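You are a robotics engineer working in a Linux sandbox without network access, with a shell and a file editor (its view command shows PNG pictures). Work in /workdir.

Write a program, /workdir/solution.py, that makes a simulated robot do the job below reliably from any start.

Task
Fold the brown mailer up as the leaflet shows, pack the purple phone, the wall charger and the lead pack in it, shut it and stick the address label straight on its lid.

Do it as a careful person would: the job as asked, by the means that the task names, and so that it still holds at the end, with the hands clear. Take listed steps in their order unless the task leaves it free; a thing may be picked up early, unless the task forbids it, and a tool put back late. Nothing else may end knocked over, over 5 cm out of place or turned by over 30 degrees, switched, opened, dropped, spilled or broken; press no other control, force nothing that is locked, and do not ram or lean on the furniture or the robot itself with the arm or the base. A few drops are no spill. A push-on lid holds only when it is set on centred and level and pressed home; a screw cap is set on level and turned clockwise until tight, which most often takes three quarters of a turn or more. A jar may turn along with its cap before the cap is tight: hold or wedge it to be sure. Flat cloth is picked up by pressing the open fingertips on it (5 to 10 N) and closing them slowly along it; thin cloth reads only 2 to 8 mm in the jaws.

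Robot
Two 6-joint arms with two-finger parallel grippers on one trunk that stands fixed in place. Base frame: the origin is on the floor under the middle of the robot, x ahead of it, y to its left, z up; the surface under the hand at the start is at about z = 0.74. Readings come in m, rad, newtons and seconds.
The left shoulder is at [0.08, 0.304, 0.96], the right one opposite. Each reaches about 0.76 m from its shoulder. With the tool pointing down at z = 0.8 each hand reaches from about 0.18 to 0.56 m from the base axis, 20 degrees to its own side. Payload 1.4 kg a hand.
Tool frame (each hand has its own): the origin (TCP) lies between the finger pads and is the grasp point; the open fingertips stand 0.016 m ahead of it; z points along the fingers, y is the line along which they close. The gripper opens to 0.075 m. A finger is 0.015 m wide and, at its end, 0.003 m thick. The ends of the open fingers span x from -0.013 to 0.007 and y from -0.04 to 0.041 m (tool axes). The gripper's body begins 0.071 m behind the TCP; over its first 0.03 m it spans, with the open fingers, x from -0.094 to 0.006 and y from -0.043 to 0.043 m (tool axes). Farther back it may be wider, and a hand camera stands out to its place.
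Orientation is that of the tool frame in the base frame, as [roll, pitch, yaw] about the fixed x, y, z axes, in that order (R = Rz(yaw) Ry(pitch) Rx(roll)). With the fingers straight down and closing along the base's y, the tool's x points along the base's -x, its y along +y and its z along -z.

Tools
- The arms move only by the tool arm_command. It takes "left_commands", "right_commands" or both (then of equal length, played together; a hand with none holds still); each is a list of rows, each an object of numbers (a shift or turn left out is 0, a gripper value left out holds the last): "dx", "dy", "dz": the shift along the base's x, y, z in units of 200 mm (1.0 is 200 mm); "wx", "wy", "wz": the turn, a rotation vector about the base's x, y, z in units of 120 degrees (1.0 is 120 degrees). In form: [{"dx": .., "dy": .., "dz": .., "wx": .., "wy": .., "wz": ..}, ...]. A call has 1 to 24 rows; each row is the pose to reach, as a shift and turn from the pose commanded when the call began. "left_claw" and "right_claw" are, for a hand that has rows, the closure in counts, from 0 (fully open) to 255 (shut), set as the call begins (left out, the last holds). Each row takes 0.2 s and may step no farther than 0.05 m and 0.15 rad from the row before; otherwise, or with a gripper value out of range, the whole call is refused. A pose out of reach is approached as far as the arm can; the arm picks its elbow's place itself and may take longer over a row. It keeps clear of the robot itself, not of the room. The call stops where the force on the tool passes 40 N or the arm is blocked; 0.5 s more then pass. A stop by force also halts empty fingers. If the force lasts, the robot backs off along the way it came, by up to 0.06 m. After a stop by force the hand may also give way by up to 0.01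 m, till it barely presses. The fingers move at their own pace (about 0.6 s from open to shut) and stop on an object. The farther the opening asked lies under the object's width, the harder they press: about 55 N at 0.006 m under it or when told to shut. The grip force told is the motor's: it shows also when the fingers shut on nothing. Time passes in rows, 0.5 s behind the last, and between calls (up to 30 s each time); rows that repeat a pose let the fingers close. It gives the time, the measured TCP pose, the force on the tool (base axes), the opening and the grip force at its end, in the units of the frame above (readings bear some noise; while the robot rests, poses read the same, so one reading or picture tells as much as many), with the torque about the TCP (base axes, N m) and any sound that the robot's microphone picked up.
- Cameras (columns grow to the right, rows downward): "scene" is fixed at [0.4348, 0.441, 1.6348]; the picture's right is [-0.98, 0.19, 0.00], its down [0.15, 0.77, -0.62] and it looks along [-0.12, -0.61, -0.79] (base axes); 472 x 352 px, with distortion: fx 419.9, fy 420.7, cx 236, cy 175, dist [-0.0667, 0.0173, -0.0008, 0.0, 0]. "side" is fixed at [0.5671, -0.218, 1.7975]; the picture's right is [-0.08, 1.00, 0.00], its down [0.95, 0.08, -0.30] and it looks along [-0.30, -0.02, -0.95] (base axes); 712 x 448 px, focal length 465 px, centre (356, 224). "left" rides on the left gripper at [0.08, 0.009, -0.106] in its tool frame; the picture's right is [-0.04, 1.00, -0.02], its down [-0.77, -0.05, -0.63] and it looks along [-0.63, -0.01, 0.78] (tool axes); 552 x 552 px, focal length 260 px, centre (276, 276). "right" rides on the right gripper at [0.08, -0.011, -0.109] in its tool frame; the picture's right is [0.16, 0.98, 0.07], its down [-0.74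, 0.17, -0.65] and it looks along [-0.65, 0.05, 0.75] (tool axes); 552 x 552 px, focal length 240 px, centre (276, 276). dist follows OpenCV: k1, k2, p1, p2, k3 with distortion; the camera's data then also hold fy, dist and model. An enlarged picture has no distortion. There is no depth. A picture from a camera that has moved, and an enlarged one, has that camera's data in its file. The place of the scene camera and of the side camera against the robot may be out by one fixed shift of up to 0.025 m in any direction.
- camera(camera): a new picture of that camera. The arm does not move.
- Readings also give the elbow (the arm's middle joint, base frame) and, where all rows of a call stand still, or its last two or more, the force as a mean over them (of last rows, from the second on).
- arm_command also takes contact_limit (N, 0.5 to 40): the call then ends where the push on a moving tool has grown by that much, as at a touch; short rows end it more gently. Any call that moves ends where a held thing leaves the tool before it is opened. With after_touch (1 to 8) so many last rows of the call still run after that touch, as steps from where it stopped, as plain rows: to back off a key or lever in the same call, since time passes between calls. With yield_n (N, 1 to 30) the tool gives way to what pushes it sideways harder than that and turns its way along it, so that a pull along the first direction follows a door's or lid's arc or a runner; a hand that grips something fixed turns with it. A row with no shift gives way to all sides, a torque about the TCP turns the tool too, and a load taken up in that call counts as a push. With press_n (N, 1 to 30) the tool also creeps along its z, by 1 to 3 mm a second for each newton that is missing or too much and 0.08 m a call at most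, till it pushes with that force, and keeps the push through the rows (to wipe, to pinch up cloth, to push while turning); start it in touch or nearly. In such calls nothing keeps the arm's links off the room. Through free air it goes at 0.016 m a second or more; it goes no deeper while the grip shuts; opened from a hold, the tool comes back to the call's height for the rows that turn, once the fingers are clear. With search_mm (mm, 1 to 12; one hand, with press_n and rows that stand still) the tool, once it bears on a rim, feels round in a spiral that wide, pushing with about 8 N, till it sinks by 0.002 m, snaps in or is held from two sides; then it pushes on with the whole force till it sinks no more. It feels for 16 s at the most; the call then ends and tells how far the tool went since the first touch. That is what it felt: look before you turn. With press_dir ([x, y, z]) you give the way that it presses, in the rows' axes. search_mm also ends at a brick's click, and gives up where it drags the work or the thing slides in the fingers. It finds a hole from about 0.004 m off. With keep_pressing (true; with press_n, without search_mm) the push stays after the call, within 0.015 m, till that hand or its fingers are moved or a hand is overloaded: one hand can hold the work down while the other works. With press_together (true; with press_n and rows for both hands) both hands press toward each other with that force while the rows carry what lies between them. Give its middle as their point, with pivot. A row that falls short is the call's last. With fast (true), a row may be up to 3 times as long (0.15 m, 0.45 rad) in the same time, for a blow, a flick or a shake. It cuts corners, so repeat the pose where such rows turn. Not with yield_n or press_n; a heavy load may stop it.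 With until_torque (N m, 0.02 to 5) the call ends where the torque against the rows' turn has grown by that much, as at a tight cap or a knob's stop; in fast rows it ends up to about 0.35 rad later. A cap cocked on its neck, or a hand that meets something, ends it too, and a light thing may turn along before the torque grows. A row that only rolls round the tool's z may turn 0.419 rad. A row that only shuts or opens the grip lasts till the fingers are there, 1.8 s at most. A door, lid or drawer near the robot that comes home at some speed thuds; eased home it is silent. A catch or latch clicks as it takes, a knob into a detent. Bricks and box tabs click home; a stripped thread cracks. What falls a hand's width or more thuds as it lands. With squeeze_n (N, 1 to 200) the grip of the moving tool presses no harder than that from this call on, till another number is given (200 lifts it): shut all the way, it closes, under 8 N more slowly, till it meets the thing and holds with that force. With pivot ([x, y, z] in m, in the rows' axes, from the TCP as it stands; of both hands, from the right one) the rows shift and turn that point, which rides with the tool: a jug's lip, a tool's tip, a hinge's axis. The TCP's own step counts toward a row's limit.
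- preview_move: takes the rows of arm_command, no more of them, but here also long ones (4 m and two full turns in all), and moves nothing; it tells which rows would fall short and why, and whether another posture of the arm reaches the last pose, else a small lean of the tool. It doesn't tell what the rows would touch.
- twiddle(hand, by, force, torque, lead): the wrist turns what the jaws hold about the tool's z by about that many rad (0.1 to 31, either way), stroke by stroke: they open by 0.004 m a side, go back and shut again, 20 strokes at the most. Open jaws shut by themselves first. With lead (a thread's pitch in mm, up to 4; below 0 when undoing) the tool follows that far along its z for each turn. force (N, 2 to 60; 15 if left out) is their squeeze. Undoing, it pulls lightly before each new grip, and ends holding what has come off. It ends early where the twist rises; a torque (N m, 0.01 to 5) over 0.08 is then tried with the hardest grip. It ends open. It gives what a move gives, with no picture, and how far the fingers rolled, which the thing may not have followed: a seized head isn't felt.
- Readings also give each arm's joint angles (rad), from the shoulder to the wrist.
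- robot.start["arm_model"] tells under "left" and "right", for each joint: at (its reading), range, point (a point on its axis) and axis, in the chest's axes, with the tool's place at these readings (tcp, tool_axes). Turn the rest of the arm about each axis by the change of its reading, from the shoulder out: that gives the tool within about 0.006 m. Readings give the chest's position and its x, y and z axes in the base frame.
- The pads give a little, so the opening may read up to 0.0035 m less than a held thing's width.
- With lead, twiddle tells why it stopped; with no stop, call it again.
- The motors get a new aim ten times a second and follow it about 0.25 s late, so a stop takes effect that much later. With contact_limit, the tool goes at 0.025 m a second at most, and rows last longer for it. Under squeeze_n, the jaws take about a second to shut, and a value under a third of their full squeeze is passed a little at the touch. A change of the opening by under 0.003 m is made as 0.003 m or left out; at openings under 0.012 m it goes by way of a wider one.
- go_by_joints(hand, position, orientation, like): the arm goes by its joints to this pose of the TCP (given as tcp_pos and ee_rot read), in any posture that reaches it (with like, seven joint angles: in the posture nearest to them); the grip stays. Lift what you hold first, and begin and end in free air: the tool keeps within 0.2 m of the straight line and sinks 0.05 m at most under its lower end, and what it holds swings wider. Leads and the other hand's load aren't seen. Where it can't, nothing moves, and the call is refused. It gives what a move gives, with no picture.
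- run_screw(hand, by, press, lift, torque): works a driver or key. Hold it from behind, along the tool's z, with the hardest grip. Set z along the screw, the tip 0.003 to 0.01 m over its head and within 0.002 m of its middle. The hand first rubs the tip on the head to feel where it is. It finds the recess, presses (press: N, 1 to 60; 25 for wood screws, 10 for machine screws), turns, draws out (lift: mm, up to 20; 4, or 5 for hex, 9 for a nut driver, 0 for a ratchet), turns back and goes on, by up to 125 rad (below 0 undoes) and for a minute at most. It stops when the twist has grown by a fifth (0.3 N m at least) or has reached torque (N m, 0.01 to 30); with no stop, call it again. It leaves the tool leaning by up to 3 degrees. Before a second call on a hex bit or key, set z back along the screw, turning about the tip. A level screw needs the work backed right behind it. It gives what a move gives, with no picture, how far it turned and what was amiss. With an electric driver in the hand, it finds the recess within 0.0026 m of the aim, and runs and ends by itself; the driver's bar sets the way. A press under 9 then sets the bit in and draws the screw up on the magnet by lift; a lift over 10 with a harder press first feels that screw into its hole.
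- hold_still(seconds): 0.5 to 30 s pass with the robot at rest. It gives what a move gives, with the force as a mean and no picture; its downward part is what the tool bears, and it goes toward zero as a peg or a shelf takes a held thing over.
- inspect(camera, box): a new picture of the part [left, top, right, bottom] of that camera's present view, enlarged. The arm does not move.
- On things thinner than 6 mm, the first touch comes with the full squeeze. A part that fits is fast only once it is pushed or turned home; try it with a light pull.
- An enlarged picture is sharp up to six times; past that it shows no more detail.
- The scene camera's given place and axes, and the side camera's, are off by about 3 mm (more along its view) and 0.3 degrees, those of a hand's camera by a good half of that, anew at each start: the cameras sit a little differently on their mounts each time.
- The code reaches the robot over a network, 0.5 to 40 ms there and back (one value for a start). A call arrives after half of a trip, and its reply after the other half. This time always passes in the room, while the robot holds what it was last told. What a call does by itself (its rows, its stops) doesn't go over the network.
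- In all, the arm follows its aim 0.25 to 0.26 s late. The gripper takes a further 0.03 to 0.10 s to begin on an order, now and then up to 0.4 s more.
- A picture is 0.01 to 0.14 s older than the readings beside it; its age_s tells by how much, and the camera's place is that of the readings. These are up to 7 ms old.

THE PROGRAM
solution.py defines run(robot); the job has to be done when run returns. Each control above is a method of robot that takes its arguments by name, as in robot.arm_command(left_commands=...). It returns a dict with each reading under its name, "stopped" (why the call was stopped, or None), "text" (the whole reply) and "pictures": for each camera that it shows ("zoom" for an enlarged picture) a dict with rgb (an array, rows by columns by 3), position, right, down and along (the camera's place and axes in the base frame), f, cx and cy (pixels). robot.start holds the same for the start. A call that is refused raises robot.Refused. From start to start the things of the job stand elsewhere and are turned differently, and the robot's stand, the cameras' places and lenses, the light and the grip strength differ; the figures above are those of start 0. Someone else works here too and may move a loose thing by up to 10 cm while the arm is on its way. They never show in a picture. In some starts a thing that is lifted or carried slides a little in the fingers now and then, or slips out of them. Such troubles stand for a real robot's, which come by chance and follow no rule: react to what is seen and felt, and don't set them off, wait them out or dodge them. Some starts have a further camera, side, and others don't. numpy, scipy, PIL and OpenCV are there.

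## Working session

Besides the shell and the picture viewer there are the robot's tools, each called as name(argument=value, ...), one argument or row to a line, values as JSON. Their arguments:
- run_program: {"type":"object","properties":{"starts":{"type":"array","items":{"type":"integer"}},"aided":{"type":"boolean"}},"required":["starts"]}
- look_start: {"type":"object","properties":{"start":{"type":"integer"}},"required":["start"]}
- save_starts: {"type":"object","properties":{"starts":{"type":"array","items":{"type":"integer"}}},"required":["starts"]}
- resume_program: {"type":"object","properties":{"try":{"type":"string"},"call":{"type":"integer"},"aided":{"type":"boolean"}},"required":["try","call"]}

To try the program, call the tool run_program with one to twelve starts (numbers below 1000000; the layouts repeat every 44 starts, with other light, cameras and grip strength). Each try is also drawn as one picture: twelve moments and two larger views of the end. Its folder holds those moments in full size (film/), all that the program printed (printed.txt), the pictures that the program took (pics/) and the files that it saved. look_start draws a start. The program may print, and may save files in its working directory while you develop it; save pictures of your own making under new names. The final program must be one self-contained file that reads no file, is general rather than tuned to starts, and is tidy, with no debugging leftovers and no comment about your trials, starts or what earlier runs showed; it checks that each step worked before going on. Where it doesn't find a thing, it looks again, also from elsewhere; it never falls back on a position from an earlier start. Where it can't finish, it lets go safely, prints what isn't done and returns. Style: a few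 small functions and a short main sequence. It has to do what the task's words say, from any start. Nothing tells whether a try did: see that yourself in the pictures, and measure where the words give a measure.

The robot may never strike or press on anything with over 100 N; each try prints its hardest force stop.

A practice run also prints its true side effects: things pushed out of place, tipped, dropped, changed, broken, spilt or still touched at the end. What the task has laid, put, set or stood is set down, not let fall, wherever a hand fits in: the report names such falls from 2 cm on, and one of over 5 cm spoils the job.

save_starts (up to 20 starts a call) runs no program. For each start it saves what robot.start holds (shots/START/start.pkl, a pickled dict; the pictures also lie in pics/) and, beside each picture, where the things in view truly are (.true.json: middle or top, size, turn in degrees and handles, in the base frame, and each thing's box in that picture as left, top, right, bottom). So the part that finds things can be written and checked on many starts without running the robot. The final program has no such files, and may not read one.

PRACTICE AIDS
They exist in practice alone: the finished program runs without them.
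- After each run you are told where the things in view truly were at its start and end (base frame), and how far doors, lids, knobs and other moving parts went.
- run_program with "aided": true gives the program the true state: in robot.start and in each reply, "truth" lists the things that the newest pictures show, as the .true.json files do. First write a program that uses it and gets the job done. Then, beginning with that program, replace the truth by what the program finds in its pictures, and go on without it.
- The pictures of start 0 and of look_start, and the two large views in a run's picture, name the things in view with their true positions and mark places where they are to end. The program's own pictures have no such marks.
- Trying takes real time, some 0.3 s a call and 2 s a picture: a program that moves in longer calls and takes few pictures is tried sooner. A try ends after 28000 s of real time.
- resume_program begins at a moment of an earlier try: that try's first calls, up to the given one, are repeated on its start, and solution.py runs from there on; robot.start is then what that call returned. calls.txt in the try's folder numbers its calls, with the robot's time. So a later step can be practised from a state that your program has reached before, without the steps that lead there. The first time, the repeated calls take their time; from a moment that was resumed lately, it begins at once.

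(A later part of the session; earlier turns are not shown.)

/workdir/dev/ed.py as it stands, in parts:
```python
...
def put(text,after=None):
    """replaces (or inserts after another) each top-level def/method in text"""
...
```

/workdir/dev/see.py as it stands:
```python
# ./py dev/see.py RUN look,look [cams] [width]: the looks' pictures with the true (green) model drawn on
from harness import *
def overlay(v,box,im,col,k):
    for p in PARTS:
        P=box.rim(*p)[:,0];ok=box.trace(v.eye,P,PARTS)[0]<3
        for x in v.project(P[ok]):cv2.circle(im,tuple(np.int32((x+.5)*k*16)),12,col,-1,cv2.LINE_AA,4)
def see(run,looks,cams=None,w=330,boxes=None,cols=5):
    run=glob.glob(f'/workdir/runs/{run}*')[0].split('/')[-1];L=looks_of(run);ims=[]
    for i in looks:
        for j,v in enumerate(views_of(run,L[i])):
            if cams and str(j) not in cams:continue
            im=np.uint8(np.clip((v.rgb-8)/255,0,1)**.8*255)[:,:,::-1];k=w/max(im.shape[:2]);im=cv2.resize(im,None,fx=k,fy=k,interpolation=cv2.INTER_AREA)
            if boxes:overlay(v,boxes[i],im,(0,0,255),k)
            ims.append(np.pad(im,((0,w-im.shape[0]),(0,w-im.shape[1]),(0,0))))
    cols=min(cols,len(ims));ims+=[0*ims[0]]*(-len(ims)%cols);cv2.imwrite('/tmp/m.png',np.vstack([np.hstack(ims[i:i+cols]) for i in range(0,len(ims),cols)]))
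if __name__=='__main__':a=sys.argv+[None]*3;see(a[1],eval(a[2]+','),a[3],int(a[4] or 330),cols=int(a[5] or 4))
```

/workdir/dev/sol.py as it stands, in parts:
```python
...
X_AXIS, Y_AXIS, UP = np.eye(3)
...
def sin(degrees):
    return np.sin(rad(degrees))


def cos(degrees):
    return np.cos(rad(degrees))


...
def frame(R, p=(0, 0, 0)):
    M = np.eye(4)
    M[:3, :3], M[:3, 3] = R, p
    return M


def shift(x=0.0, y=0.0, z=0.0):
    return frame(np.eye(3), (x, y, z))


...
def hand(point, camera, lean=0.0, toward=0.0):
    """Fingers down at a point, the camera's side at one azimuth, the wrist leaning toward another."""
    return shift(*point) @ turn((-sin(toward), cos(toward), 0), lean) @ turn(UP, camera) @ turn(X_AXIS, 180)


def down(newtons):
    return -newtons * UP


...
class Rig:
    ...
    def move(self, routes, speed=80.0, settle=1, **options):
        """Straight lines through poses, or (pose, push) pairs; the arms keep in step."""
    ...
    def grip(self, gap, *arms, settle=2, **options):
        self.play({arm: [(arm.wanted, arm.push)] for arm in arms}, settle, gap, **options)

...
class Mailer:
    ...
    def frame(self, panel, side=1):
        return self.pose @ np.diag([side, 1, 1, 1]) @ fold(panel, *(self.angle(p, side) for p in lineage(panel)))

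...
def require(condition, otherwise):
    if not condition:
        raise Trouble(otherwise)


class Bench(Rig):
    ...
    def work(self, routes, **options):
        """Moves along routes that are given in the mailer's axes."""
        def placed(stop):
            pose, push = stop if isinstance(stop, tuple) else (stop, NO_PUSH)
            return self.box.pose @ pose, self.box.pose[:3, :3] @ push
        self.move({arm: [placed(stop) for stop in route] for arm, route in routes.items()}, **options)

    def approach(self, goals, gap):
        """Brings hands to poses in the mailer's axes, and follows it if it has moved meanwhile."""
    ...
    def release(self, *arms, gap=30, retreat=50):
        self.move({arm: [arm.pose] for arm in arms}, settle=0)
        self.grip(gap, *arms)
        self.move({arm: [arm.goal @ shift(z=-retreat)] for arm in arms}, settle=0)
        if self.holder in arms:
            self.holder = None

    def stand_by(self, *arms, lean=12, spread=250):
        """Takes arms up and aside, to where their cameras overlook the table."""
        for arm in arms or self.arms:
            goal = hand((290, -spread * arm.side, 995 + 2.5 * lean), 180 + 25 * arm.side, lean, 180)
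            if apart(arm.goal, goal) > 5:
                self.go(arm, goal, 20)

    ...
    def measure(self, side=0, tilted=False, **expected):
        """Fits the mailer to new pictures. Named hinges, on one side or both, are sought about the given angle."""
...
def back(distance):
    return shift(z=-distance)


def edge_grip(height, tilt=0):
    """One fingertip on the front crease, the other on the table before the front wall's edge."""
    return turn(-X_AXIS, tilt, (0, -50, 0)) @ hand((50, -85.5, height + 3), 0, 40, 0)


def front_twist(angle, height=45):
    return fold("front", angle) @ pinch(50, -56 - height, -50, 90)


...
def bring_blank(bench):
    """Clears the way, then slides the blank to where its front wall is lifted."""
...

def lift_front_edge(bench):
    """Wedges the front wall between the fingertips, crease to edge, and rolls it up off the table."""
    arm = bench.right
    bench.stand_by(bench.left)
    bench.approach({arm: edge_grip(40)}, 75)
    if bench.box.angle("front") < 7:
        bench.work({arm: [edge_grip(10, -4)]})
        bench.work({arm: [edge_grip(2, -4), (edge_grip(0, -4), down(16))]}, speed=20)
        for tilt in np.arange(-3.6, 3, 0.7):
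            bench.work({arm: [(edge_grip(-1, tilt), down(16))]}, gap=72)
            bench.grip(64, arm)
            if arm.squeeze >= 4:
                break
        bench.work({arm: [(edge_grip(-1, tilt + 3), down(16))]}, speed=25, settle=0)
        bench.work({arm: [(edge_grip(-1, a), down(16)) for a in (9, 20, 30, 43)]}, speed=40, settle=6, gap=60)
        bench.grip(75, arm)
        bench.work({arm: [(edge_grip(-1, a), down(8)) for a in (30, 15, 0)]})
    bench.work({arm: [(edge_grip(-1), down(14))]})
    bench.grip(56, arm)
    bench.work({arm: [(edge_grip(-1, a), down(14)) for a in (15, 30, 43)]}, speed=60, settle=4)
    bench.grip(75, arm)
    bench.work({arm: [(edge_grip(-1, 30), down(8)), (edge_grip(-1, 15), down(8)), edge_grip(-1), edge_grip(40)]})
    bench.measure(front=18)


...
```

run_program(
  starts=[1,4,16],
  aided=true,
)

```text
start 1: the program ran to its end; ended at 172 s after 118 calls; force stops 0; side effects: none; picture: runs/076_start1/film.png
truly, at the start (base frame, m): brown mailer middle [0.315, 0.036, 0.747], turned -91.0 degrees; purple phone middle [0.376, 0.336, 0.754], turned 58.0 degrees; brown mailer inside top [0.319, 0.036, 0.748], turned -91.0 degrees; wall charger middle [0.566, 0.234, 0.754], turned -128.0 degrees; lead pack middle [0.496, 0.357, 0.754], turned 136.0 degrees; address label middle [0.469, -0.295, 0.821], turned -100.0 degrees; brown mailer right front ear middle [0.228, -0.076, 0.747], turned to -0.0 degrees (shut 90.0, open 0.0); brown mailer front wall middle [0.229, 0.037, 0.747], turned to 0.0 degrees (shut 90.0, open 0.0); brown mailer right outer wall middle [0.314, -0.086, 0.747], turned to -0.0 degrees (shut 90.0, open 0.0); brown mailer right wall top middle [0.313, -0.12, 0.747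], turned to 0.0 degrees (shut 90.0, open 0.0); brown mailer left inner wall middle [0.317, 0.224, 0.747], turned to 0.0 degrees (shut 90.0, open 0.0); brown mailer left wall top middle [0.317, 0.191, 0.747], turned to 0.0 degrees (shut 90.0, open 0.0); brown mailer right inner wall middle [0.313, -0.152, 0.747], turned to 0.0 degrees (shut 90.0, open 0.0); brown mailer left outer wall middle [0.317, 0.158, 0.747], turned to -0.0 degrees (shut 90.0, open 0.0); brown mailer right back ear middle [0.399, -0.078, 0.747], turned to 0.0 degrees (shut 90.0, open 0.0); brown mailer back wall middle [0.402, 0.035, 0.747], turned to -0.0 degrees (shut 90.0, open 0.0)
truly, at the end (base frame, m): brown mailer middle [0.357, -0.005, 0.747], turned -83.0 degrees; purple phone middle [0.376, 0.336, 0.754], turned 58.0 degrees; brown mailer inside top [0.36, -0.005, 0.748], turned -83.0 degrees; wall charger middle [0.566, 0.234, 0.754], turned -128.0 degrees; lead pack middle [0.496, 0.357, 0.754], turned 136.0 degrees; address label middle [0.469, -0.295, 0.821], turned -100.0 degrees; brown mailer right front ear middle [0.286, -0.128, 0.755], turned to 0.0 degrees (shut 90.0, open 0.0); brown mailer front wall middle [0.272, -0.015, 0.756], turned to 16.4 degrees (shut 90.0, open 0.0); brown mailer right outer wall middle [0.371, -0.126, 0.747], turned to 0.1 degrees (shut 90.0, open 0.0); brown mailer right wall top middle [0.375, -0.16, 0.747], turned to 0.1 degrees (shut 90.0, open 0.0); brown mailer right inner wall middle [0.378, -0.192, 0.747], turned to -0.0 degrees (shut 90.0, open 0.0); brown mailer right back ear middle [0.455, -0.108, 0.747], turned to 0.0 degrees (shut 90.0, open 0.0); brown mailer back wall middle [0.443, 0.005, 0.747], turned to -0.1 degrees (shut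 90.0, open 0.0); brown mailer left front ear middle [0.26, 0.097, 0.755], turned to 0.0 degrees (shut 90.0, open 0.0); brown mailer left outer wall middle [0.342, 0.116, 0.747], turned to 0.1 degrees (shut 90.0, open 0.0); brown mailer left back ear middle [0.428, 0.117, 0.747], turned to 0.0 degrees (shut 90.0, open 0.0)
truly, parts that move: brown mailer right front ear turns from 90 (shut) to 0 (open) degrees: -0 at the start, -0 to -0 on the way, 0 at the end; brown mailer front wall turns from 90 (shut) to 0 (open) degrees: 0 at the start, 0 to 53.2 on the way, 16.4 at the end; brown mailer right outer wall turns from 90 (shut) to 0 (open) degrees: -0 at the start, -0 to 0.1 on the way, 0.1 at the end; brown mailer right wall top turns from 90 (shut) to 0 (open) degrees: 0 at the start, 0 to 0.1 on the way, 0.1 at the end; brown mailer left inner wall turns from 90 (shut) to 0 (open) degrees: 0 at the start, 0 to 0 on the way, -0 at the end; brown mailer left wall top turns from 90 (shut) to 0 (open) degrees: 0 at the start, 0 to 0.1 on the way, 0.1 at the end; brown mailer right inner wall turns from 90 (shut) to 0 (open) degrees: 0 at the start, 0 to 0 on the way, -0 at the end; brown mailer left outer wall turns from 90 (shut) to 0 (open) degrees: -0 at the start, -0 to 0.1 on the way, 0.1 at the end

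start 4: the program ran to its end; ended at 189 s after 133 calls; force stops 0; side effects: none; picture: runs/076_start4/film.png
truly, at the start (base frame, m): brown mailer middle [0.408, -0.012, 0.743], turned -110.0 degrees; purple phone middle [0.622, 0.203, 0.75], turned -127.0 degrees; brown mailer inside top [0.412, -0.013, 0.744], turned -110.0 degrees; wall charger middle [0.33, 0.228, 0.75], turned -94.0 degrees; lead pack middle [0.555, 0.292, 0.75], turned -172.0 degrees; address label middle [0.488, -0.35, 0.817], turned -110.0 degrees; blue phone plug middle [0.396, -0.473, 0.746], turned -95.0 degrees; blue usb plug middle [0.391, -0.528, 0.747], turned -95.0 degrees; blue lead middle [0.286, -0.491, 0.744]; black banana plug middle [0.388, -0.586, 0.748], turned -95.0 degrees; black lead middle [0.275, -0.604, 0.744]; black banana plug middle [0.383, -0.642, 0.748], turned -95.0 degrees; label feeder middle [0.526, -0.364, 0.78], turned -110.0 degrees; red banana plug middle [0.378, -0.701, 0.748], turned -95.0 degrees; brown mailer right inner wall middle [0.344, -0.189, 0.743], turned to 0.0 degrees (shut 90.0, open 0.0); brown mailer right wall top middle [0.355, -0.158, 0.743], turned to 0.0 degrees (shut 90.0, open 0.0)
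truly, at the end (base frame, m): brown mailer middle [0.373, 0.005, 0.743], turned -93.0 degrees; purple phone middle [0.622, 0.203, 0.75], turned -127.0 degrees; brown mailer inside top [0.377, 0.005, 0.744], turned -93.0 degrees; wall charger middle [0.318, 0.277, 0.75], turned 24.0 degrees; lead pack middle [0.555, 0.292, 0.75], turned -172.0 degrees; address label middle [0.488, -0.35, 0.817], turned -110.0 degrees; brown mailer right front ear middle [0.283, -0.104, 0.751], turned to 0.1 degrees (shut 90.0, open 0.0); brown mailer front wall middle [0.287, 0.009, 0.751], turned to 14.6 degrees (shut 90.0, open 0.0); brown mailer right outer wall middle [0.367, -0.117, 0.743], turned to 0.1 degrees (shut 90.0, open 0.0); brown mailer right wall top middle [0.366, -0.15, 0.743], turned to 0.1 degrees (shut 90.0, open 0.0); brown mailer right inner wall middle [0.364, -0.183, 0.743], turned to -0.0 degrees (shut 90.0, open 0.0); brown mailer right back ear middle [0.453, -0.112, 0.743], turned to 0.0 degrees (shut 90.0, open 0.0); brown mailer back wall middle [0.46, 0.001, 0.743], turned to -0.1 degrees (shut 90.0, open 0.0); brown mailer left front ear middle [0.293, 0.122, 0.751], turned to 0.1 degrees (shut 90.0, open 0.0); brown mailer left outer wall middle [0.378, 0.127, 0.743], turned to 0.1 degrees (shut 90.0, open 0.0); brown mailer left back ear middle [0.463, 0.114, 0.743], turned to 0.0 degrees (shut 90.0, open 0.0)
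truly, parts that move: brown mailer right inner wall turns from 90 (shut) to 0 (open) degrees: 0 at the start, 0 to 0 on the way, -0 at the end; brown mailer right wall top turns from 90 (shut) to 0 (open) degrees: 0 at the start, 0 to 0.1 on the way, 0.1 at the end; brown mailer left front ear turns from 90 (shut) to 0 (open) degrees: -0 at the start, -0 to 0.1 on the way, 0.1 at the end; brown mailer left inner wall turns from 90 (shut) to 0 (open) degrees: 0 at the start, 0 to 0 on the way, -0 at the end; brown mailer right outer wall turns from 90 (shut) to 0 (open) degrees: -0 at the start, -0 to 0.1 on the way, 0.1 at the end; brown mailer right front ear turns from 90 (shut) to 0 (open) degrees: -0 at the start, -0 to 0.1 on the way, 0.1 at the end; brown mailer right back ear turns from 90 (shut) to 0 (open) degrees: 0 at the start, 0 to 0 on the way, 0 at the end; brown mailer left wall top turns from 90 (shut) to 0 (open) degrees: 0 at the start, 0 to 0.1 on the way, 0.1 at the end

start 16: the program ran to its end; ended at 217 s after 151 calls; force stops 1, the hardest at 40 N; side effects: mailer front is still touched; picture: runs/076_start16/film.png
truly, at the start (base frame, m): brown mailer middle [0.43, -0.046, 0.736], turned -129.0 degrees; purple phone middle [0.489, 0.18, 0.742], turned -90.0 degrees; brown mailer inside top [0.433, -0.048, 0.737], turned -129.0 degrees; wall charger middle [0.45, 0.298, 0.742], turned 83.0 degrees; lead pack middle [0.369, 0.274, 0.742], turned 91.0 degrees; address label middle [0.555, -0.362, 0.81], turned -76.0 degrees; brown mailer right front ear middle [0.292, -0.08, 0.736], turned to -0.0 degrees (shut 90.0, open 0.0); brown mailer right outer wall middle [0.353, -0.141, 0.736], turned to -0.0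 degrees (shut 90.0, open 0.0); brown mailer right wall top middle [0.332, -0.167, 0.736], turned to -0.0 degrees (shut 90.0, open 0.0); brown mailer right inner wall middle [0.312, -0.192, 0.736], turned to -0.0 degrees (shut 90.0, open 0.0); brown mailer front wall middle [0.362, 0.009, 0.735], turned to 0.0 degrees (shut 90.0, open 0.0); brown mailer left front ear middle [0.434, 0.096, 0.735], turned to 0.0 degrees (shut 90.0, open 0.0); brown mailer right back ear middle [0.425, -0.187, 0.735], turned to -0.0 degrees (shut 90.0, open 0.0); brown mailer back wall middle [0.497, -0.1, 0.735], turned to -0.0 degrees (shut 90.0, open 0.0); brown mailer left outer wall middle [0.506, 0.049, 0.736], turned to 0.0 degrees (shut 90.0, open 0.0); brown mailer left wall top middle [0.527, 0.075, 0.736], turned to -0.0 degrees (shut 90.0, open 0.0)
truly, at the end (base frame, m): brown mailer middle [0.423, -0.007, 0.736], turned -102.0 degrees; purple phone middle [0.545, 0.229, 0.742], turned -141.0 degrees; brown mailer inside top [0.427, -0.008, 0.737], turned -102.0 degrees; wall charger middle [0.45, 0.298, 0.742], turned 83.0 degrees; lead pack middle [0.357, 0.287, 0.742], turned -173.0 degrees; address label middle [0.555, -0.362, 0.81], turned -76.0 degrees; brown mailer right front ear middle [0.316, -0.1, 0.738], turned to 0.0 degrees (shut 90.0, open 0.0); brown mailer front wall middle [0.338, 0.011, 0.738], turned to 5.6 degrees (shut 90.0, open 0.0); brown mailer right outer wall middle [0.397, -0.127, 0.736], turned to 0.0 degrees (shut 90.0, open 0.0); brown mailer right wall top middle [0.39, -0.159, 0.736], turned to -0.1 degrees (shut 90.0, open 0.0); brown mailer right inner wall middle [0.383, -0.191, 0.736], turned to 0.1 degrees (shut 90.0, open 0.0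); brown mailer left front ear middle [0.363, 0.121, 0.738], turned to 0.0 degrees (shut 90.0, open 0.0); brown mailer right back ear middle [0.482, -0.136, 0.736], turned to 0.0 degrees (shut 90.0, open 0.0); brown mailer back wall middle [0.508, -0.026, 0.736], turned to -0.0 degrees (shut 90.0, open 0.0); brown mailer left outer wall middle [0.448, 0.112, 0.736], turned to 0.1 degrees (shut 90.0, open 0.0); brown mailer left wall top middle [0.455, 0.145, 0.736], turned to 0.0 degrees (shut 90.0, open 0.0)
truly, parts that move: brown mailer right front ear turns from 90 (shut) to 0 (open) degrees: -0 at the start, -0 to -0 on the way, 0 at the end; brown mailer right outer wall turns from 90 (shut) to 0 (open) degrees: -0 at the start, -0 to -0 on the way, 0 at the end; brown mailer right wall top turns from 90 (shut) to 0 (open) degrees: -0 at the start, -0.1 to -0 on the way, -0.1 at the end; brown mailer right inner wall turns from 90 (shut) to 0 (open) degrees: -0 at the start, -0 to 0.1 on the way, 0.1 at the end; brown mailer front wall turns from 90 (shut) to 0 (open) degrees: 0 at the start, 0 to 5.6 on the way, 5.6 at the end; brown mailer left front ear turns from 90 (shut) to 0 (open) degrees: 0 at the start, 0 to 0 on the way, 0 at the end; brown mailer right back ear turns from 90 (shut) to 0 (open) degrees: -0 at the start, -0 to -0 on the way, 0 at the end; brown mailer back wall turns from 90 (shut) to 0 (open) degrees: -0 at the start, -0 to -0 on the way, -0 at the end
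```

```bash
cd /workdir && ./last
```

```text
## 076_start1: prep#54 bring_blan#72 
TROUBLE 114 the front wall did not come up
## 076_start16: prep#54 bring_blan#97 
  ! stopped in row 1 (right hand): the force on the tool passed its limit at 40 N (the readings are from after the
TROUBLE 151 stopped in row 1 (right hand): the force on the tool passed its limit at 40 N (the readings are from after the stop); the commanded pose i
## 076_start4: prep#54 bring_blan#85 
TROUBLE 129 the front wall did not come up
```

```bash
cd /workdir && ./last 1 78 120; echo; ./last 4 110 140 | cut -d' ' -f1,3- | paste -sd' '; echo; ./last 16 103 160 | cut -d' ' -f3- | grep -v g7[012]| paste -sd' '
```

```text
#82 lift_front4 LOOK10 [362 0 -86] : e1 2 1 q0.88
#83 lift_front6 |r g75/0 f1 0 1 p49 -85 11
#84 lift_front7 |r g75/0 f-5 2 -26 p54 -87 2
#85 lift_front9 [361 0 -86] |r g72/1 f-5 2 -26 p53 -87 2
#86 lift_front10 [359 0 -87] |r g64/3 f-5 2 -26 p55 -84 2
#87 lift_front9 [363 1 -86] |r g71/0 f-5 2 -25 p54 -87 2
#88 lift_front10 [361 1 -86] |r g65/6 f-5 2 -25 p55 -84 2
#89 lift_front13 |r g65/4 f-2 0 -17 p55 -84 2
#90 lift_front14 [363 1 -86] F=16 |r g59/0 f-1 0 -16 p54 -74 22
#91 lift_front15 |r g74/0 f-1 0 -17 p54 -78 27
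#92 lift_front16 F=12 |r g75/0 f1 1 -9 p48 -93 4
#93 lift_front17 |r g75/0 f0 1 -15 p49 -93 4
#94 lift_front18 |r g58/11 f1 0 -11 p49 -87 2
#95 lift_front19 [373 4 -86] F=53 |r g57/8 f1 -1 -13 p47 -74 22
#96 lift_front20 F=24 |r g74/0 f0 -1 -15 p48 -79 27
#97 lift_front21 [367 1 -86] F=21 |r g75/0 f-1 0 -1 p51 -89 42
#101 lift_front22 LOOK11 [367 1 -86] : e1 2 1 q0.86
#106 crease_fro3 LOOK12 [367 1 -86] : e1 2 1 q0.86
#107 crease_fro11 [368 2 -86 t9] F=9 |r g72/0 f-1 1 -4 p52 -102 -5
#108 crease_fro13 [367 2 -87 t8] |r g60/0 f-1 1 -7 p53 -96 -4
#109 crease_fro13 [366 2 -87 t8] |r g48/0 f-1 1 -8 p53 -91 -4
#110 crease_fro13 [365 1 -87 t7] |r g35/0 f2 -1 -1 p54 -89 -3
#111 crease_fro13 [353 2 -84] |r g24/0 f0 0 -1 p57 -87 8
#112 crease_fro13 [355 2 -83] F=16 |r g15/0 f0 0 0 p56 -89 16
#113 crease_fro13 |r g9/0 f0 0 -1 p56 -71 26
#114 crease_fro13 |r g0/40 f-1 -1 -2 p58 -48 33
#118 crease_fro14 LOOK13 [355 2 -83] : e0 2 1 q0.88
TROUBLE 114 the front wall did not come up
cal 18 1.2 2.0 W [-12. 1.1 3.8]
== #44 calibrate_on_blank t88 [418 -45 -129] 
#80 ITEM9 phone 0.52 e0 2 0
#81 carry8 |l g75/0 f0 0 0 p-211 -97 5
#82 carry9 |l g48/13 f0 0 -1 p-212 -94 7
#83 carry11 |l g48/12 f0 0 0 p-212 -94 37
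#85 carry14 |l g48/10 f-1 1 -2 p-288 -82 6
#86 carry16 |l g62/0 f-1 1 -3 p-288 -81 7
#87 carry17 |l g62/0 f0 0 -1 p-292 -74 39
#93 slide_alon16 LOOK10 [418 -45 -129] : e0 -1 -0 q0.86
#94 slide_alon18 |l g0/38 f0 0 -6 p-188 24 -3|r g0/38 f0 1 -6 p196 24 -1
#95 slide_alon19 [413 -7 -102] |l g0/38 f0 -3 -6 p-188 -18 -2|r g0/38 f-3 2 -7 p180 46 -2
#96 slide_alon21 |l g0/38 f-1 -2 -5 p-189 -19 -1|r g0/38 f-2 1 -7 p180 45 -2
#97 slide_alon22 |l g0/38 f0 0 0 p-188 -20 33|r g0/39 f0 0 0 p180 46 33
#101 slide_alon24 LOOK11 [413 -7 -102] : e0 -0 0 q0.94
== #97 bring_blank t153 [413 -7 -102] 
#107 lift_front4 LOOK12 [413 -7 -102] : e0 0 0 q0.89
#108 lift_front6 |r g75/0 f-1 0 -2 p51 -86 13
#109 lift_front7 |r g74/0 f-6 3 -25 p55 -93 -0
#110 lift_front9 |r g74/0 f-7 3 -26 p54 -92 -0
#111 lift_front10 [411 -6 -102] |r g65/3 f-7 3 -25 p55 -91 -0
#112 lift_front9 [412 -6 -102] |r g72/0 f-5 3 -23 p56 -93 -0
#113 lift_front10 [411 -6 -102] |r g64/4 f-5 3 -23 p55 -92 -0
#114 lift_front9 [412 -6 -102] |r g72/0 f-4 2 -21 p56 -94 -0
#115 lift_front10 [411 -6 -102] |r g65/3 f-4 2 -21 p56 -91 -0
#116 lift_front9 [412 -6 -102] |r g71/0 f-3 2 -19 p57 -94 -0
#117 lift_front10 [411 -6 -102] |r g65/2 f-3 1 -19 p56 -91 -0
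#118 lift_front9 [412 -6 -102] |r g72/0 f-2 1 -18 p57 -94 -0
#119 lift_front10 [411 -6 -102] |r g65/5 f-3 1 -19 p56 -90 -0
#120 lift_front13 F=3 |r g65/6 f0 0 -14 p56 -90 1

#110 [388 5 -96] F=48 |r g57/7 f-1 -1 -13 p54 -77 22 #111 F=20 |r g74/0 f-1 -1 -15 p54 -81 26 #112 [384 6 -96] |r g75/0 f0 0 0 p53 -93 44 #116 LOOK12 [384 6 -96] : e-0 0 0 q0.85 #121 LOOK13 [384 6 -96] : e0 1 0 q0.84 #122 [386 7 -96 t7] F=8 |r g75/0 f-1 1 -3 p52 -106 -3 #123 [383 7 -97 t7] |r g62/0 f-2 1 -8 p53 -100 -3 #124 [382 7 -97 t7] |r g49/0 f-2 1 -8 p53 -95 -4 #125 [379 7 -97 t7] |r g34/0 f1 -1 -1 p57 -90 -4 #126 [370 7 -93 t2] |r g23/0 f0 0 0 p58 -92 5 #127 [372 6 -93] F=12 |r g15/0 f0 0 1 p60 -92 12 #128 [373 6 -93] |r g7/0 f-1 0 -1 p62 -81 23 #129 |r g0/44 f-1 0 -1 p61 -58 31 #133 LOOK14 [373 6 -93] : e-0 1 1 q0.83 TROUBLE the front wall did not come up

LOOK12 [413 -7 -102] : e0 0 0 q0.89 |r g75/0 f-1 0 -2 p51 -86 13 |r g74/0 f-6 3 -25 p55 -93 -0 |r g74/0 f-7 3 -26 p54 -92 -0 [411 -6 -102] |r g65/3 f-7 3 -25 p55 -91 -0 [411 -6 -102] |r g64/4 f-5 3 -23 p55 -92 -0 [411 -6 -102] |r g65/3 f-4 2 -21 p56 -91 -0 [411 -6 -102] |r g65/2 f-3 1 -19 p56 -91 -0 [411 -6 -102] |r g65/5 f-3 1 -19 p56 -90 -0 F=3 |r g65/6 f0 0 -14 p56 -90 1 [412 -6 -102] |r g59/0 f-1 0 -13 p57 -75 20 |r g74/0 f-2 1 -16 p57 -79 25 |r g74/0 f-2 1 -9 p55 -95 3 |r g74/0 f-2 2 -15 p57 -98 1 F=-0 |r g56/4 f-1 1 -13 p56 -93 1 |r g55/0 f0 1 -11 p54 -76 19 |r g74/0 f-1 1 -14 p54 -82 26 |r g75/0 f1 0 0 p50 -85 43 LOOK13 [412 -6 -102] : e0 -0 -0 q0.89 LOOK14 [412 -6 -102] : e1 0 -0 q0.89 |r g75/0 f-1 0 -1 p50 -86 12 |r g74/0 f-4 2 -21 p53 -93 0 |r g74/0 f-6 3 -24 p52 -91 0 [410 -6 -102] |r g65/2 f-6 3 -25 p52 -91 -0 [411 -6 -102] |r g65/3 f-4 2 -22 p52 -91 -0 [410 -6 -102] |r g65/5 f-3 2 -19 p52 -91 -0 |r g65/4 f1 0 -13 p53 -90 1 [411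 -6 -102] F=5 |r g59/0 f0 0 -13 p54 -76 20 |r g74/0 f-1 1 -15 p54 -80 25 |r g74/0 f-1 2 -10 p52 -95 3 |r g74/0 f-1 2 -14 p54 -98 1 stops so far: 1, the hardest at 40 N stopped in row 1 (right hand): the force on the tool passed its limit at 40 N (the readings are from after the |r g57/6 f0 0 0 p52 -90 4 stopped in row 1 (right hand): the force on the tool passed its limit at 40 N (the readings are from after the stop)
```

```bash
cd /workdir && ./last 4 96 109 | cut -d' ' -f3- | grep -v g7[012]| paste -sd' '
./py <<'E'
from ed import *
put('''
def lift_front_edge(bench, tilt):
    """Wedges the front wall between the fingertips, crease to edge, and rolls it up off the table."""
    arm = bench.right
    bench.stand_by(bench.left)
    bench.approach({arm: edge_grip(40)}, 75)
    start = bench.box.angle("front")
    bench.work({arm: [edge_grip(8, tilt)]})
    bench.work({arm: [edge_grip(2, tilt), (edge_grip(0, tilt), down(15))]}, speed=20)
    bench.grip(64 if start < 5 else 58 * cos(start), arm)
    bench.work({arm: [(edge_grip(-1, tilt + 3), down(15))]}, speed=25, settle=0)
    bench.work({arm: [(edge_grip(-1, a), down(15)) for a in (9, 20, 30, 43)]}, speed=40, settle=14, gap=58 * cos(start))
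    bench.grip(75, arm)
    bench.work({arm: [(edge_grip(-1, 30), down(8)), (edge_grip(-1, 15), down(8)), edge_grip(2), edge_grip(40)]})
    bench.measure(front=20)

def scissor(angle, depth, slack=0):
    """Pose and gap of fingers that hold the slanting front wall between one's tip and the other's pad."""
    gap = depth * cos(angle) / sin(angle)
    return hand((50, gap / 2 - slack / 4 - 56 - 62 * cos(angle), 62 * sin(angle) - depth + 3), 0, 40, 0), gap + slack

def crease_front_wall(bench):
    """Scissors the lifted wall upright, then folds it far over, for it springs back."""
    arm = bench.right
    bench.approach({arm: edge_grip(65)}, 75)
    start = bench.box.angle("front")
    depth = min(50 * sin(start) - 2, 22)
    pose, gap = scissor(start, depth, 20)
    bench.work({arm: [pose]}, gap=gap)
    for angle in np.geomspace(start, 90, 5):
        pose, gap = scissor(angle, depth)
        bench.work({arm: [(pose, down(min((angle - start) / 4, 6)))]}, speed=150, settle=0, gap=gap)
    bench.measure(front=90)
    require(bench.box.angle("front") > 60, "the front wall did not come up")
    bench.box.pose = bench.spots["front crease"]
    bench.work({arm: [(front_twist(a), down(7)) for a in (105, 125, 145)]})
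    flattened = shift(z=-3) @ frame(front_twist(145)[:3, :3], front_twist(163)[:3, 3])
    bench.work({arm: [(flattened, down(9))]}, settle=2, gap=7)
    bench.move({arm: [(arm.goal, arm.force * UP)]}, settle=16)
    bench.work({arm: [(front_twist(145), down(6))]})
    bench.grip(0, arm)
    bench.work({arm: [(front_twist(125), down(4)), (front_twist(110), down(4)), front_twist(90)]})
    bench.release(arm)
    bench.measure(front=86)

def raise_front_wall(bench):
    for tilt in (-1.7, -1.7, -2.6, -0.8, -2.1, -1.2, -3.2, -1.7):
        if bench.box.angle("front") < 23:
            bring_blank(bench)
            lift_front_edge(bench, tilt)
    require(bench.box.angle("front") >= 23, "the front wall could not be lifted")
    if bench.box.angle("front") < 70:
        crease_front_wall(bench)
    require(bench.box.angle("front") >= 70, "the front wall does not stand")
''','lift_front_edge')
E
./build; ./py dev/dry2.py ALL 16 1
```

```text
|r g75/0 f-1 0 -1 p51 -88 11 |r g75/0 f-5 1 -23 p54 -89 1 [374 3 -95] |r g65/2 f-6 2 -25 p53 -87 0 [376 3 -95] |r g64/4 f-6 2 -25 p54 -86 0 [376 4 -95] |r g65/4 f-5 1 -23 p55 -87 0 |r g65/4 f-2 0 -16 p55 -87 1 F=7 |r g59/0 f0 0 -14 p54 -74 21 |r g74/0 f-2 1 -16 p54 -78 27 |r g74/0 f-3 2 -13 p54 -91 4 |r g74/0 f-3 1 -18 p55 -92 2 [377 4 -95] |r g59/14 f-2 0 -15 p56 -87 1
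16 LLs  !the front wall could not be lifted @raise_front_wall5
1 s  !the front wall could not be lifted @raise_front_wall5
```

run_program(
  starts=[1,16],
  aided=true,
)

```text
start 1: the program ran to its end; ended at 470 s after 373 calls; force stops 1, the hardest at 43 N; side effects: mailer right back ear is still touched; mailer left inner is still touched; mailer front is still touched; picture: runs/077_start1/film.png
truly, at the start (base frame, m): brown mailer middle [0.315, 0.036, 0.747], turned -91.0 degrees; purple phone middle [0.376, 0.336, 0.754], turned 58.0 degrees; brown mailer inside top [0.319, 0.036, 0.748], turned -91.0 degrees; wall charger middle [0.566, 0.234, 0.754], turned -128.0 degrees; lead pack middle [0.496, 0.357, 0.754], turned 136.0 degrees; address label middle [0.469, -0.295, 0.821], turned -100.0 degrees; brown mailer right front ear middle [0.228, -0.076, 0.747], turned to -0.0 degrees (shut 90.0, open 0.0); brown mailer front wall middle [0.229, 0.037, 0.747], turned to 0.0 degrees (shut 90.0, open 0.0); brown mailer right outer wall middle [0.314, -0.086, 0.747], turned to -0.0 degrees (shut 90.0, open 0.0); brown mailer right wall top middle [0.313, -0.12, 0.747], turned to 0.0 degrees (shut 90.0, open 0.0); brown mailer left inner wall middle [0.317, 0.224, 0.747], turned to 0.0 degrees (shut 90.0, open 0.0); brown mailer left wall top middle [0.317, 0.191, 0.747], turned to 0.0 degrees (shut 90.0, open 0.0); brown mailer right inner wall middle [0.313, -0.152, 0.747], turned to 0.0 degrees (shut 90.0, open 0.0); brown mailer left outer wall middle [0.317, 0.158, 0.747], turned to -0.0 degrees (shut 90.0, open 0.0); brown mailer right back ear middle [0.399, -0.078, 0.747], turned to 0.0 degrees (shut 90.0, open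 0.0); brown mailer back wall middle [0.402, 0.035, 0.747], turned to -0.0 degrees (shut 90.0, open 0.0)
truly, at the end (base frame, m): brown mailer middle [0.387, 0.015, 0.747], turned -106.0 degrees; purple phone middle [0.376, 0.336, 0.754], turned 58.0 degrees; brown mailer inside top [0.391, 0.014, 0.748], turned -106.0 degrees; wall charger middle [0.566, 0.234, 0.754], turned -128.0 degrees; lead pack middle [0.496, 0.357, 0.754], turned 136.0 degrees; address label middle [0.462, -0.292, 0.821], turned -101.0 degrees; brown mailer left outer wall middle [0.412, 0.103, 0.778], turned to 90.3 degrees (shut 90.0, open 0.0); brown mailer left inner wall middle [0.411, 0.098, 0.78], turned to 108.3 degrees (shut 90.0, open 0.0); brown mailer right back ear middle [0.41, -0.108, 0.777], turned to 0.2 degrees (shut 90.0, open 0.0); brown mailer left front ear middle [0.38, 0.109, 0.777], turned to 89.8 degrees (shut 90.0, open 0.0); brown mailer left back ear middle [0.441, 0.092, 0.776], turned to 89.8 degrees (shut 90.0, open 0.0); brown mailer left wall top middle [0.411, 0.1, 0.81], turned to 71.7 degrees (shut 90.0, open 0.0); brown mailer right outer wall middle [0.354, -0.102, 0.747], turned to 0.7 degrees (shut 90.0, open 0.0); brown mailer right lid wing middle [0.411, -0.101, 0.865], turned to 0.6 degrees (shut 90.0, open 0.0); brown mailer right wall top middle [0.345, -0.134, 0.748], turned to 1.2 degrees (shut 90.0, open 0.0); brown mailer right inner wall middle [0.337, -0.166, 0.75], turned to 1.3 degrees (shut 90.0, open 0.0)
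truly, parts that move: brown mailer right front ear turns from 90 (shut) to 0 (open) degrees: -0 at the start, -28.4 to 0.1 on the way, -7.5 at the end; brown mailer front wall turns from 90 (shut) to 0 (open) degrees: 0 at the start, 0 to 153.8 on the way, 88.3 at the end; brown mailer right outer wall turns from 90 (shut) to 0 (open) degrees: -0 at the start, -0 to 4.1 on the way, 0.7 at the end; brown mailer right wall top turns from 90 (shut) to 0 (open) degrees: 0 at the start, 0 to 1.7 on the way, 1.2 at the end; brown mailer left inner wall turns from 90 (shut) to 0 (open) degrees: 0 at the start, 0 to 108.3 on the way, 108.3 at the end; brown mailer left wall top turns from 90 (shut) to 0 (open) degrees: 0 at the start, 0 to 74.6 on the way, 71.7 at the end; brown mailer right inner wall turns from 90 (shut) to 0 (open) degrees: 0 at the start, 0 to 1.5 on the way, 1.3 at the end; brown mailer left outer wall turns from 90 (shut) to 0 (open) degrees: -0 at the start, -0 to 90.4 on the way, 90.3 at the end

start 16: the program ran to its end; ended at 357 s after 285 calls; force stops 0; side effects: none; picture: runs/077_start16/film.png
truly, at the start (base frame, m): brown mailer middle [0.43, -0.046, 0.736], turned -129.0 degrees; purple phone middle [0.489, 0.18, 0.742], turned -90.0 degrees; brown mailer inside top [0.433, -0.048, 0.737], turned -129.0 degrees; wall charger middle [0.45, 0.298, 0.742], turned 83.0 degrees; lead pack middle [0.369, 0.274, 0.742], turned 91.0 degrees; address label middle [0.555, -0.362, 0.81], turned -76.0 degrees; brown mailer right front ear middle [0.292, -0.08, 0.736], turned to -0.0 degrees (shut 90.0, open 0.0); brown mailer right outer wall middle [0.353, -0.141, 0.736], turned to -0.0 degrees (shut 90.0, open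 0.0); brown mailer right wall top middle [0.332, -0.167, 0.736], turned to -0.0 degrees (shut 90.0, open 0.0); brown mailer right inner wall middle [0.312, -0.192, 0.736], turned to -0.0 degrees (shut 90.0, open 0.0); brown mailer front wall middle [0.362, 0.009, 0.735], turned to 0.0 degrees (shut 90.0, open 0.0); brown mailer left front ear middle [0.434, 0.096, 0.735], turned to 0.0 degrees (shut 90.0, open 0.0); brown mailer right back ear middle [0.425, -0.187, 0.735], turned to -0.0 degrees (shut 90.0, open 0.0); brown mailer back wall middle [0.497, -0.1, 0.735], turned to -0.0 degrees (shut 90.0, open 0.0); brown mailer left outer wall middle [0.506, 0.049, 0.736], turned to 0.0 degrees (shut 90.0, open 0.0); brown mailer left wall top middle [0.527, 0.075, 0.736], turned to -0.0 degrees (shut 90.0, open 0.0)
truly, at the end (base frame, m): brown mailer middle [0.443, -0.025, 0.735], turned -60.0 degrees; purple phone middle [0.547, 0.227, 0.742], turned -142.0 degrees; brown mailer inside top [0.446, -0.023, 0.736], turned -60.0 degrees; wall charger middle [0.428, 0.302, 0.742], turned 61.0 degrees; lead pack middle [0.352, 0.286, 0.742], turned -173.0 degrees; address label middle [0.555, -0.362, 0.81], turned -76.0 degrees; brown mailer left back ear middle [0.443, 0.105, 0.764], turned to -12.0 degrees (shut 90.0, open 0.0); brown mailer left lid wing middle [0.455, 0.103, 0.852], turned to -9.6 degrees (shut 90.0, open 0.0); brown mailer left inner wall middle [0.35, 0.139, 0.736], turned to 0.1 degrees (shut 90.0, open 0.0); brown mailer left wall top middle [0.366, 0.11, 0.736], turned to 0.1 degrees (shut 90.0, open 0.0); brown mailer left outer wall middle [0.383, 0.081, 0.735], turned to -0.0 degrees (shut 90.0, open 0.0); brown mailer left front ear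 middle [0.334, 0.043, 0.765], turned to -9.4 degrees (shut 90.0, open 0.0); brown mailer lid middle [0.504, 0.01, 0.852], turned to 0.8 degrees (shut 90.0, open 0.0); brown mailer back wall middle [0.495, 0.005, 0.766], turned to 82.7 degrees (shut 90.0, open 0.0); brown mailer right front ear middle [0.445, -0.153, 0.765], turned to -9.4 degrees (shut 90.0, open 0.0); brown mailer front wall middle [0.393, -0.053, 0.766], turned to 87.1 degrees (shut 90.0, open 0.0)
truly, parts that move: brown mailer right front ear turns from 90 (shut) to 0 (open) degrees: -0 at the start, -25.2 to -0 on the way, -9.4 at the end; brown mailer right outer wall turns from 90 (shut) to 0 (open) degrees: -0 at the start, -0 to 1.4 on the way, 0.7 at the end; brown mailer right wall top turns from 90 (shut) to 0 (open) degrees: -0 at the start, -0 to 1.2 on the way, 1.2 at the end; brown mailer right inner wall turns from 90 (shut) to 0 (open) degrees: -0 at the start, -0.1 to 1.3 on the way, 1.3 at the end; brown mailer front wall turns from 90 (shut) to 0 (open) degrees: 0 at the start, 0 to 151.9 on the way, 87.1 at the end; brown mailer left front ear turns from 90 (shut) to 0 (open) degrees: 0 at the start, -25.2 to 0 on the way, -9.4 at the end; brown mailer right back ear turns from 90 (shut) to 0 (open) degrees: -0 at the start, -0 to -0 on the way, 0 at the end; brown mailer back wall turns from 90 (shut) to 0 (open) degrees: -0 at the start, -2.8 to 148.5 on the way, 82.7 at the end
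```

```bash
cd /workdir && ./last
```

```text
## 077_start1: prep#54 bring_blan#72 raise_fron#258 raise_back#294 
  ! stopped in row 2 (left hand): the force on the tool passed its limit at 43 N (the readings are from after the 
TROUBLE 372 stopped in row 2 (left hand): the force on the tool passed its limit at 43 N (the readings are from after the stop); the commanded pose is
## 077_start16: prep#54 bring_blan#97 raise_fron#243 raise_back#281 
TROUBLE 281 the right hand is 12 mm short of its goal
```

```bash
cd /workdir && for s in 1 16; do ./last $s 72 260 | grep -E 'lift_front(8|10|13)|crease_fro(7|10|21|22)' | cut -d' ' -f3- | sed -E 's/\[[^]]*\] //; s/ : e.*/\n/; s/\|r //' | paste -sd' ' | sed 's/LOOK/\nL/g'; done; ./last 1 332 380 | cut -d' ' -f1,3-
```

```text
g65/5 f-1 0 -16 p52 -83 2 g57/0 f1 1 -12 p49 -73 21 
L11  g65/5 f-2 0 -17 p53 -83 2 g57/0 f0 1 -13 p50 -73 21 
L13  g65/4 f-2 1 -17 p52 -84 2 g57/0 f1 1 -12 p49 -74 21 
L15  g66/10 f0 0 -14 p52 -84 2 g57/0 f0 0 -13 p51 -74 21 
L17  g65/5 f-2 1 -17 p52 -84 2 g57/0 f1 0 -13 p49 -74 21 
L21  g66/6 f-1 0 -15 p52 -84 2 F=45 g58/2 f0 0 -13 p51 -74 22 
L25  g57/13 f-3 2 -21 p53 -84 2 F=62 g56/6 f0 1 -13 p51 -71 22 
L29  F=28 g56/0 f1 0 1 p49 -93 13 g36/1 f0 0 -1 p48 -91 15 F=39 g23/4 f1 -1 -3 p48 -92 24 F=35 g17/3 f1 -1 -3 p53 -96 28 F=49 g10/20 f-1 0 -7 p54 -90 38 F=65 g6/25 f-2 1 -10 p53 -78 48 g2/52 f1 0 1 p58 -54 38 g30/0 f-1 0 -1 p59 -54 44 g30/0 f0 -1 0 p89 -47 83 g65/7 f-2 1 -17 p54 -90 -1 g57/0 f0 0 -12 p51 -78 19 
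L13  g65/6 f-2 1 -16 p53 -90 -0 F=0 g57/0 f1 1 -11 p50 -77 19 
L17  g64/3 f-4 2 -20 p54 -91 -0 F=3 g58/0 f0 1 -12 p54 -76 19 
L19  g65/8 f0 0 -12 p54 -89 -0 g57/0 f-1 0 -13 p55 -77 19 
L21  g59/8 f-2 1 -18 p53 -92 -0 F=49 g58/4 f-1 1 -12 p54 -76 20 
L23  g55/4 f0 0 -14 p54 -89 -0 F=69 g53/0 f0 0 -12 p54 -73 18 
L25  g51/0 f-1 0 -1 p51 -95 17 g31/0 f-1 0 -2 p51 -93 18 F=43 g21/4 f0 0 -4 p50 -93 26 g15/2 f-3 1 -9 p47 -97 33 F=54 g9/17 f-1 0 -7 p48 -91 40 F=86 g2/16 f-3 1 -12 p48 -62 52 g1/50 f1 0 2 p55 -55 31 F=88 g30/0 f-1 0 -1 p57 -56 35 g30/0 f2 0 3 p85 -55 72 
L28 
g65/7 f-2 1 -17 p54 -90 -1 g57/0 f0 0 -12 p51 -78 19 
L13  g65/6 f-2 1 -16 p53 -90 -0 F=0 g57/0 f1 1 -11 p50 -77 19 
L17  g64/3 f-4 2 -20 p54 -91 -0 F=3 g58/0 f0 1 -12 p54 -76 19 
L19  g65/8 f0 0 -12 p54 -89 -0 g57/0 f-1 0 -13 p55 -77 19 
L21  g59/8 f-2 1 -18 p53 -92 -0 F=49 g58/4 f-1 1 -12 p54 -76 20 
L23  g55/4 f0 0 -14 p54 -89 -0 F=69 g53/0 f0 0 -12 p54 -73 18 
L25  g51/0 f-1 0 -1 p51 -95 17 g31/0 f-1 0 -2 p51 -93 18 F=43 g21/4 f0 0 -4 p50 -93 26 g15/2 f-3 1 -9 p47 -97 33 F=54 g9/17 f-1 0 -7 p48 -91 40 F=86 g2/16 f-3 1 -12 p48 -62 52 g1/50 f1 0 2 p55 -55 31 F=88 g30/0 f-1 0 -1 p57 -56 35 g30/0 f2 0 3 p85 -55 72 
L28 
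#332 [381 8 -92 t8] |l g0/39 f-3 -1 2 p-201 -7 -3
#333 [376 7 -92] ro=1 lo=11 lt=6 li=5 |r g2/52 f-5 3 -19 p71 -59 46
#334 [377 7 -92] lo=46 |l g0/39 f-2 -2 1 p-164 1 86
#335 lbe=88 lo=86 |l g66/0 f0 1 -1 p-125 0 94
#336 F=92 lbe=94 lo=89 lt=59 li=14 |r g2/52 f-4 1 -17 p70 -52 47|l g66/1 f-1 1 -3 p-89 0 73
#340 LOOK41 [377 7 -92] : e0 2 1 lfe-6 lbe-10 lo+89 lt-27 li+26 q0.75
#342 [387 23 -105] lbe=98 lt=65 li=11 |l g66/0 f0 -1 0 p-87 -1 71|r g2/52 f1 0 -1 p70 -55 47
#344 |r g2/52 f1 0 1 p69 -55 47
#346 rfe=-8 |r g30/0 f0 0 -1 p69 -54 47
#348 |r g30/0 f3 -1 3 p105 -52 80
#351 go [386 23 -105] |r g45/0 f0 0 0 p160 70 64
#355 LOOK42 [386 23 -105] : e0 2 1 lbe-6 q0.83
#357 [387 22 -105] |r g45/0 f0 0 0 p111 66 37
#359 [386 22 -105] rbe=-0 |r g1/43 f-1 0 -1 p110 69 37
#361 [386 22 -106] lbe=90 lw=-3 |r g1/44 f-3 2 -8 p111 58 36
#363 [386 23 -106] F=88 lt=71 li=47 |l g50/0 f0 0 -3 p-70 -4 44
#365 [385 22 -106] li=72 |l g32/0 f0 2 -4 p-78 -5 31
#367 lt=75 li=93 |l g20/0 f0 2 -4 p-85 -6 19
#369 lfe=90 lt=72 li=107 |l g13/0 f0 1 -3 p-92 -8 10
#371 |l g11/0 f0 2 -7 p-92 -2 9
 stops so far: 1, the hardest at 43 N
 stopped in row 2 (left hand): the force on the tool passed its limit at 43 N (the readings are from after the 
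#373 |l g14/1 f0 0 0 p-95 -3 6
TROUBLE stopped in row 2 (left hand): the force on the tool passed its limit at 43 N (the readings are from after the stop)
cal 1.1 2.0 W [-12. 1.2 3.9]
== calibrate_on_blank t88 [418 -45 -129] 
```

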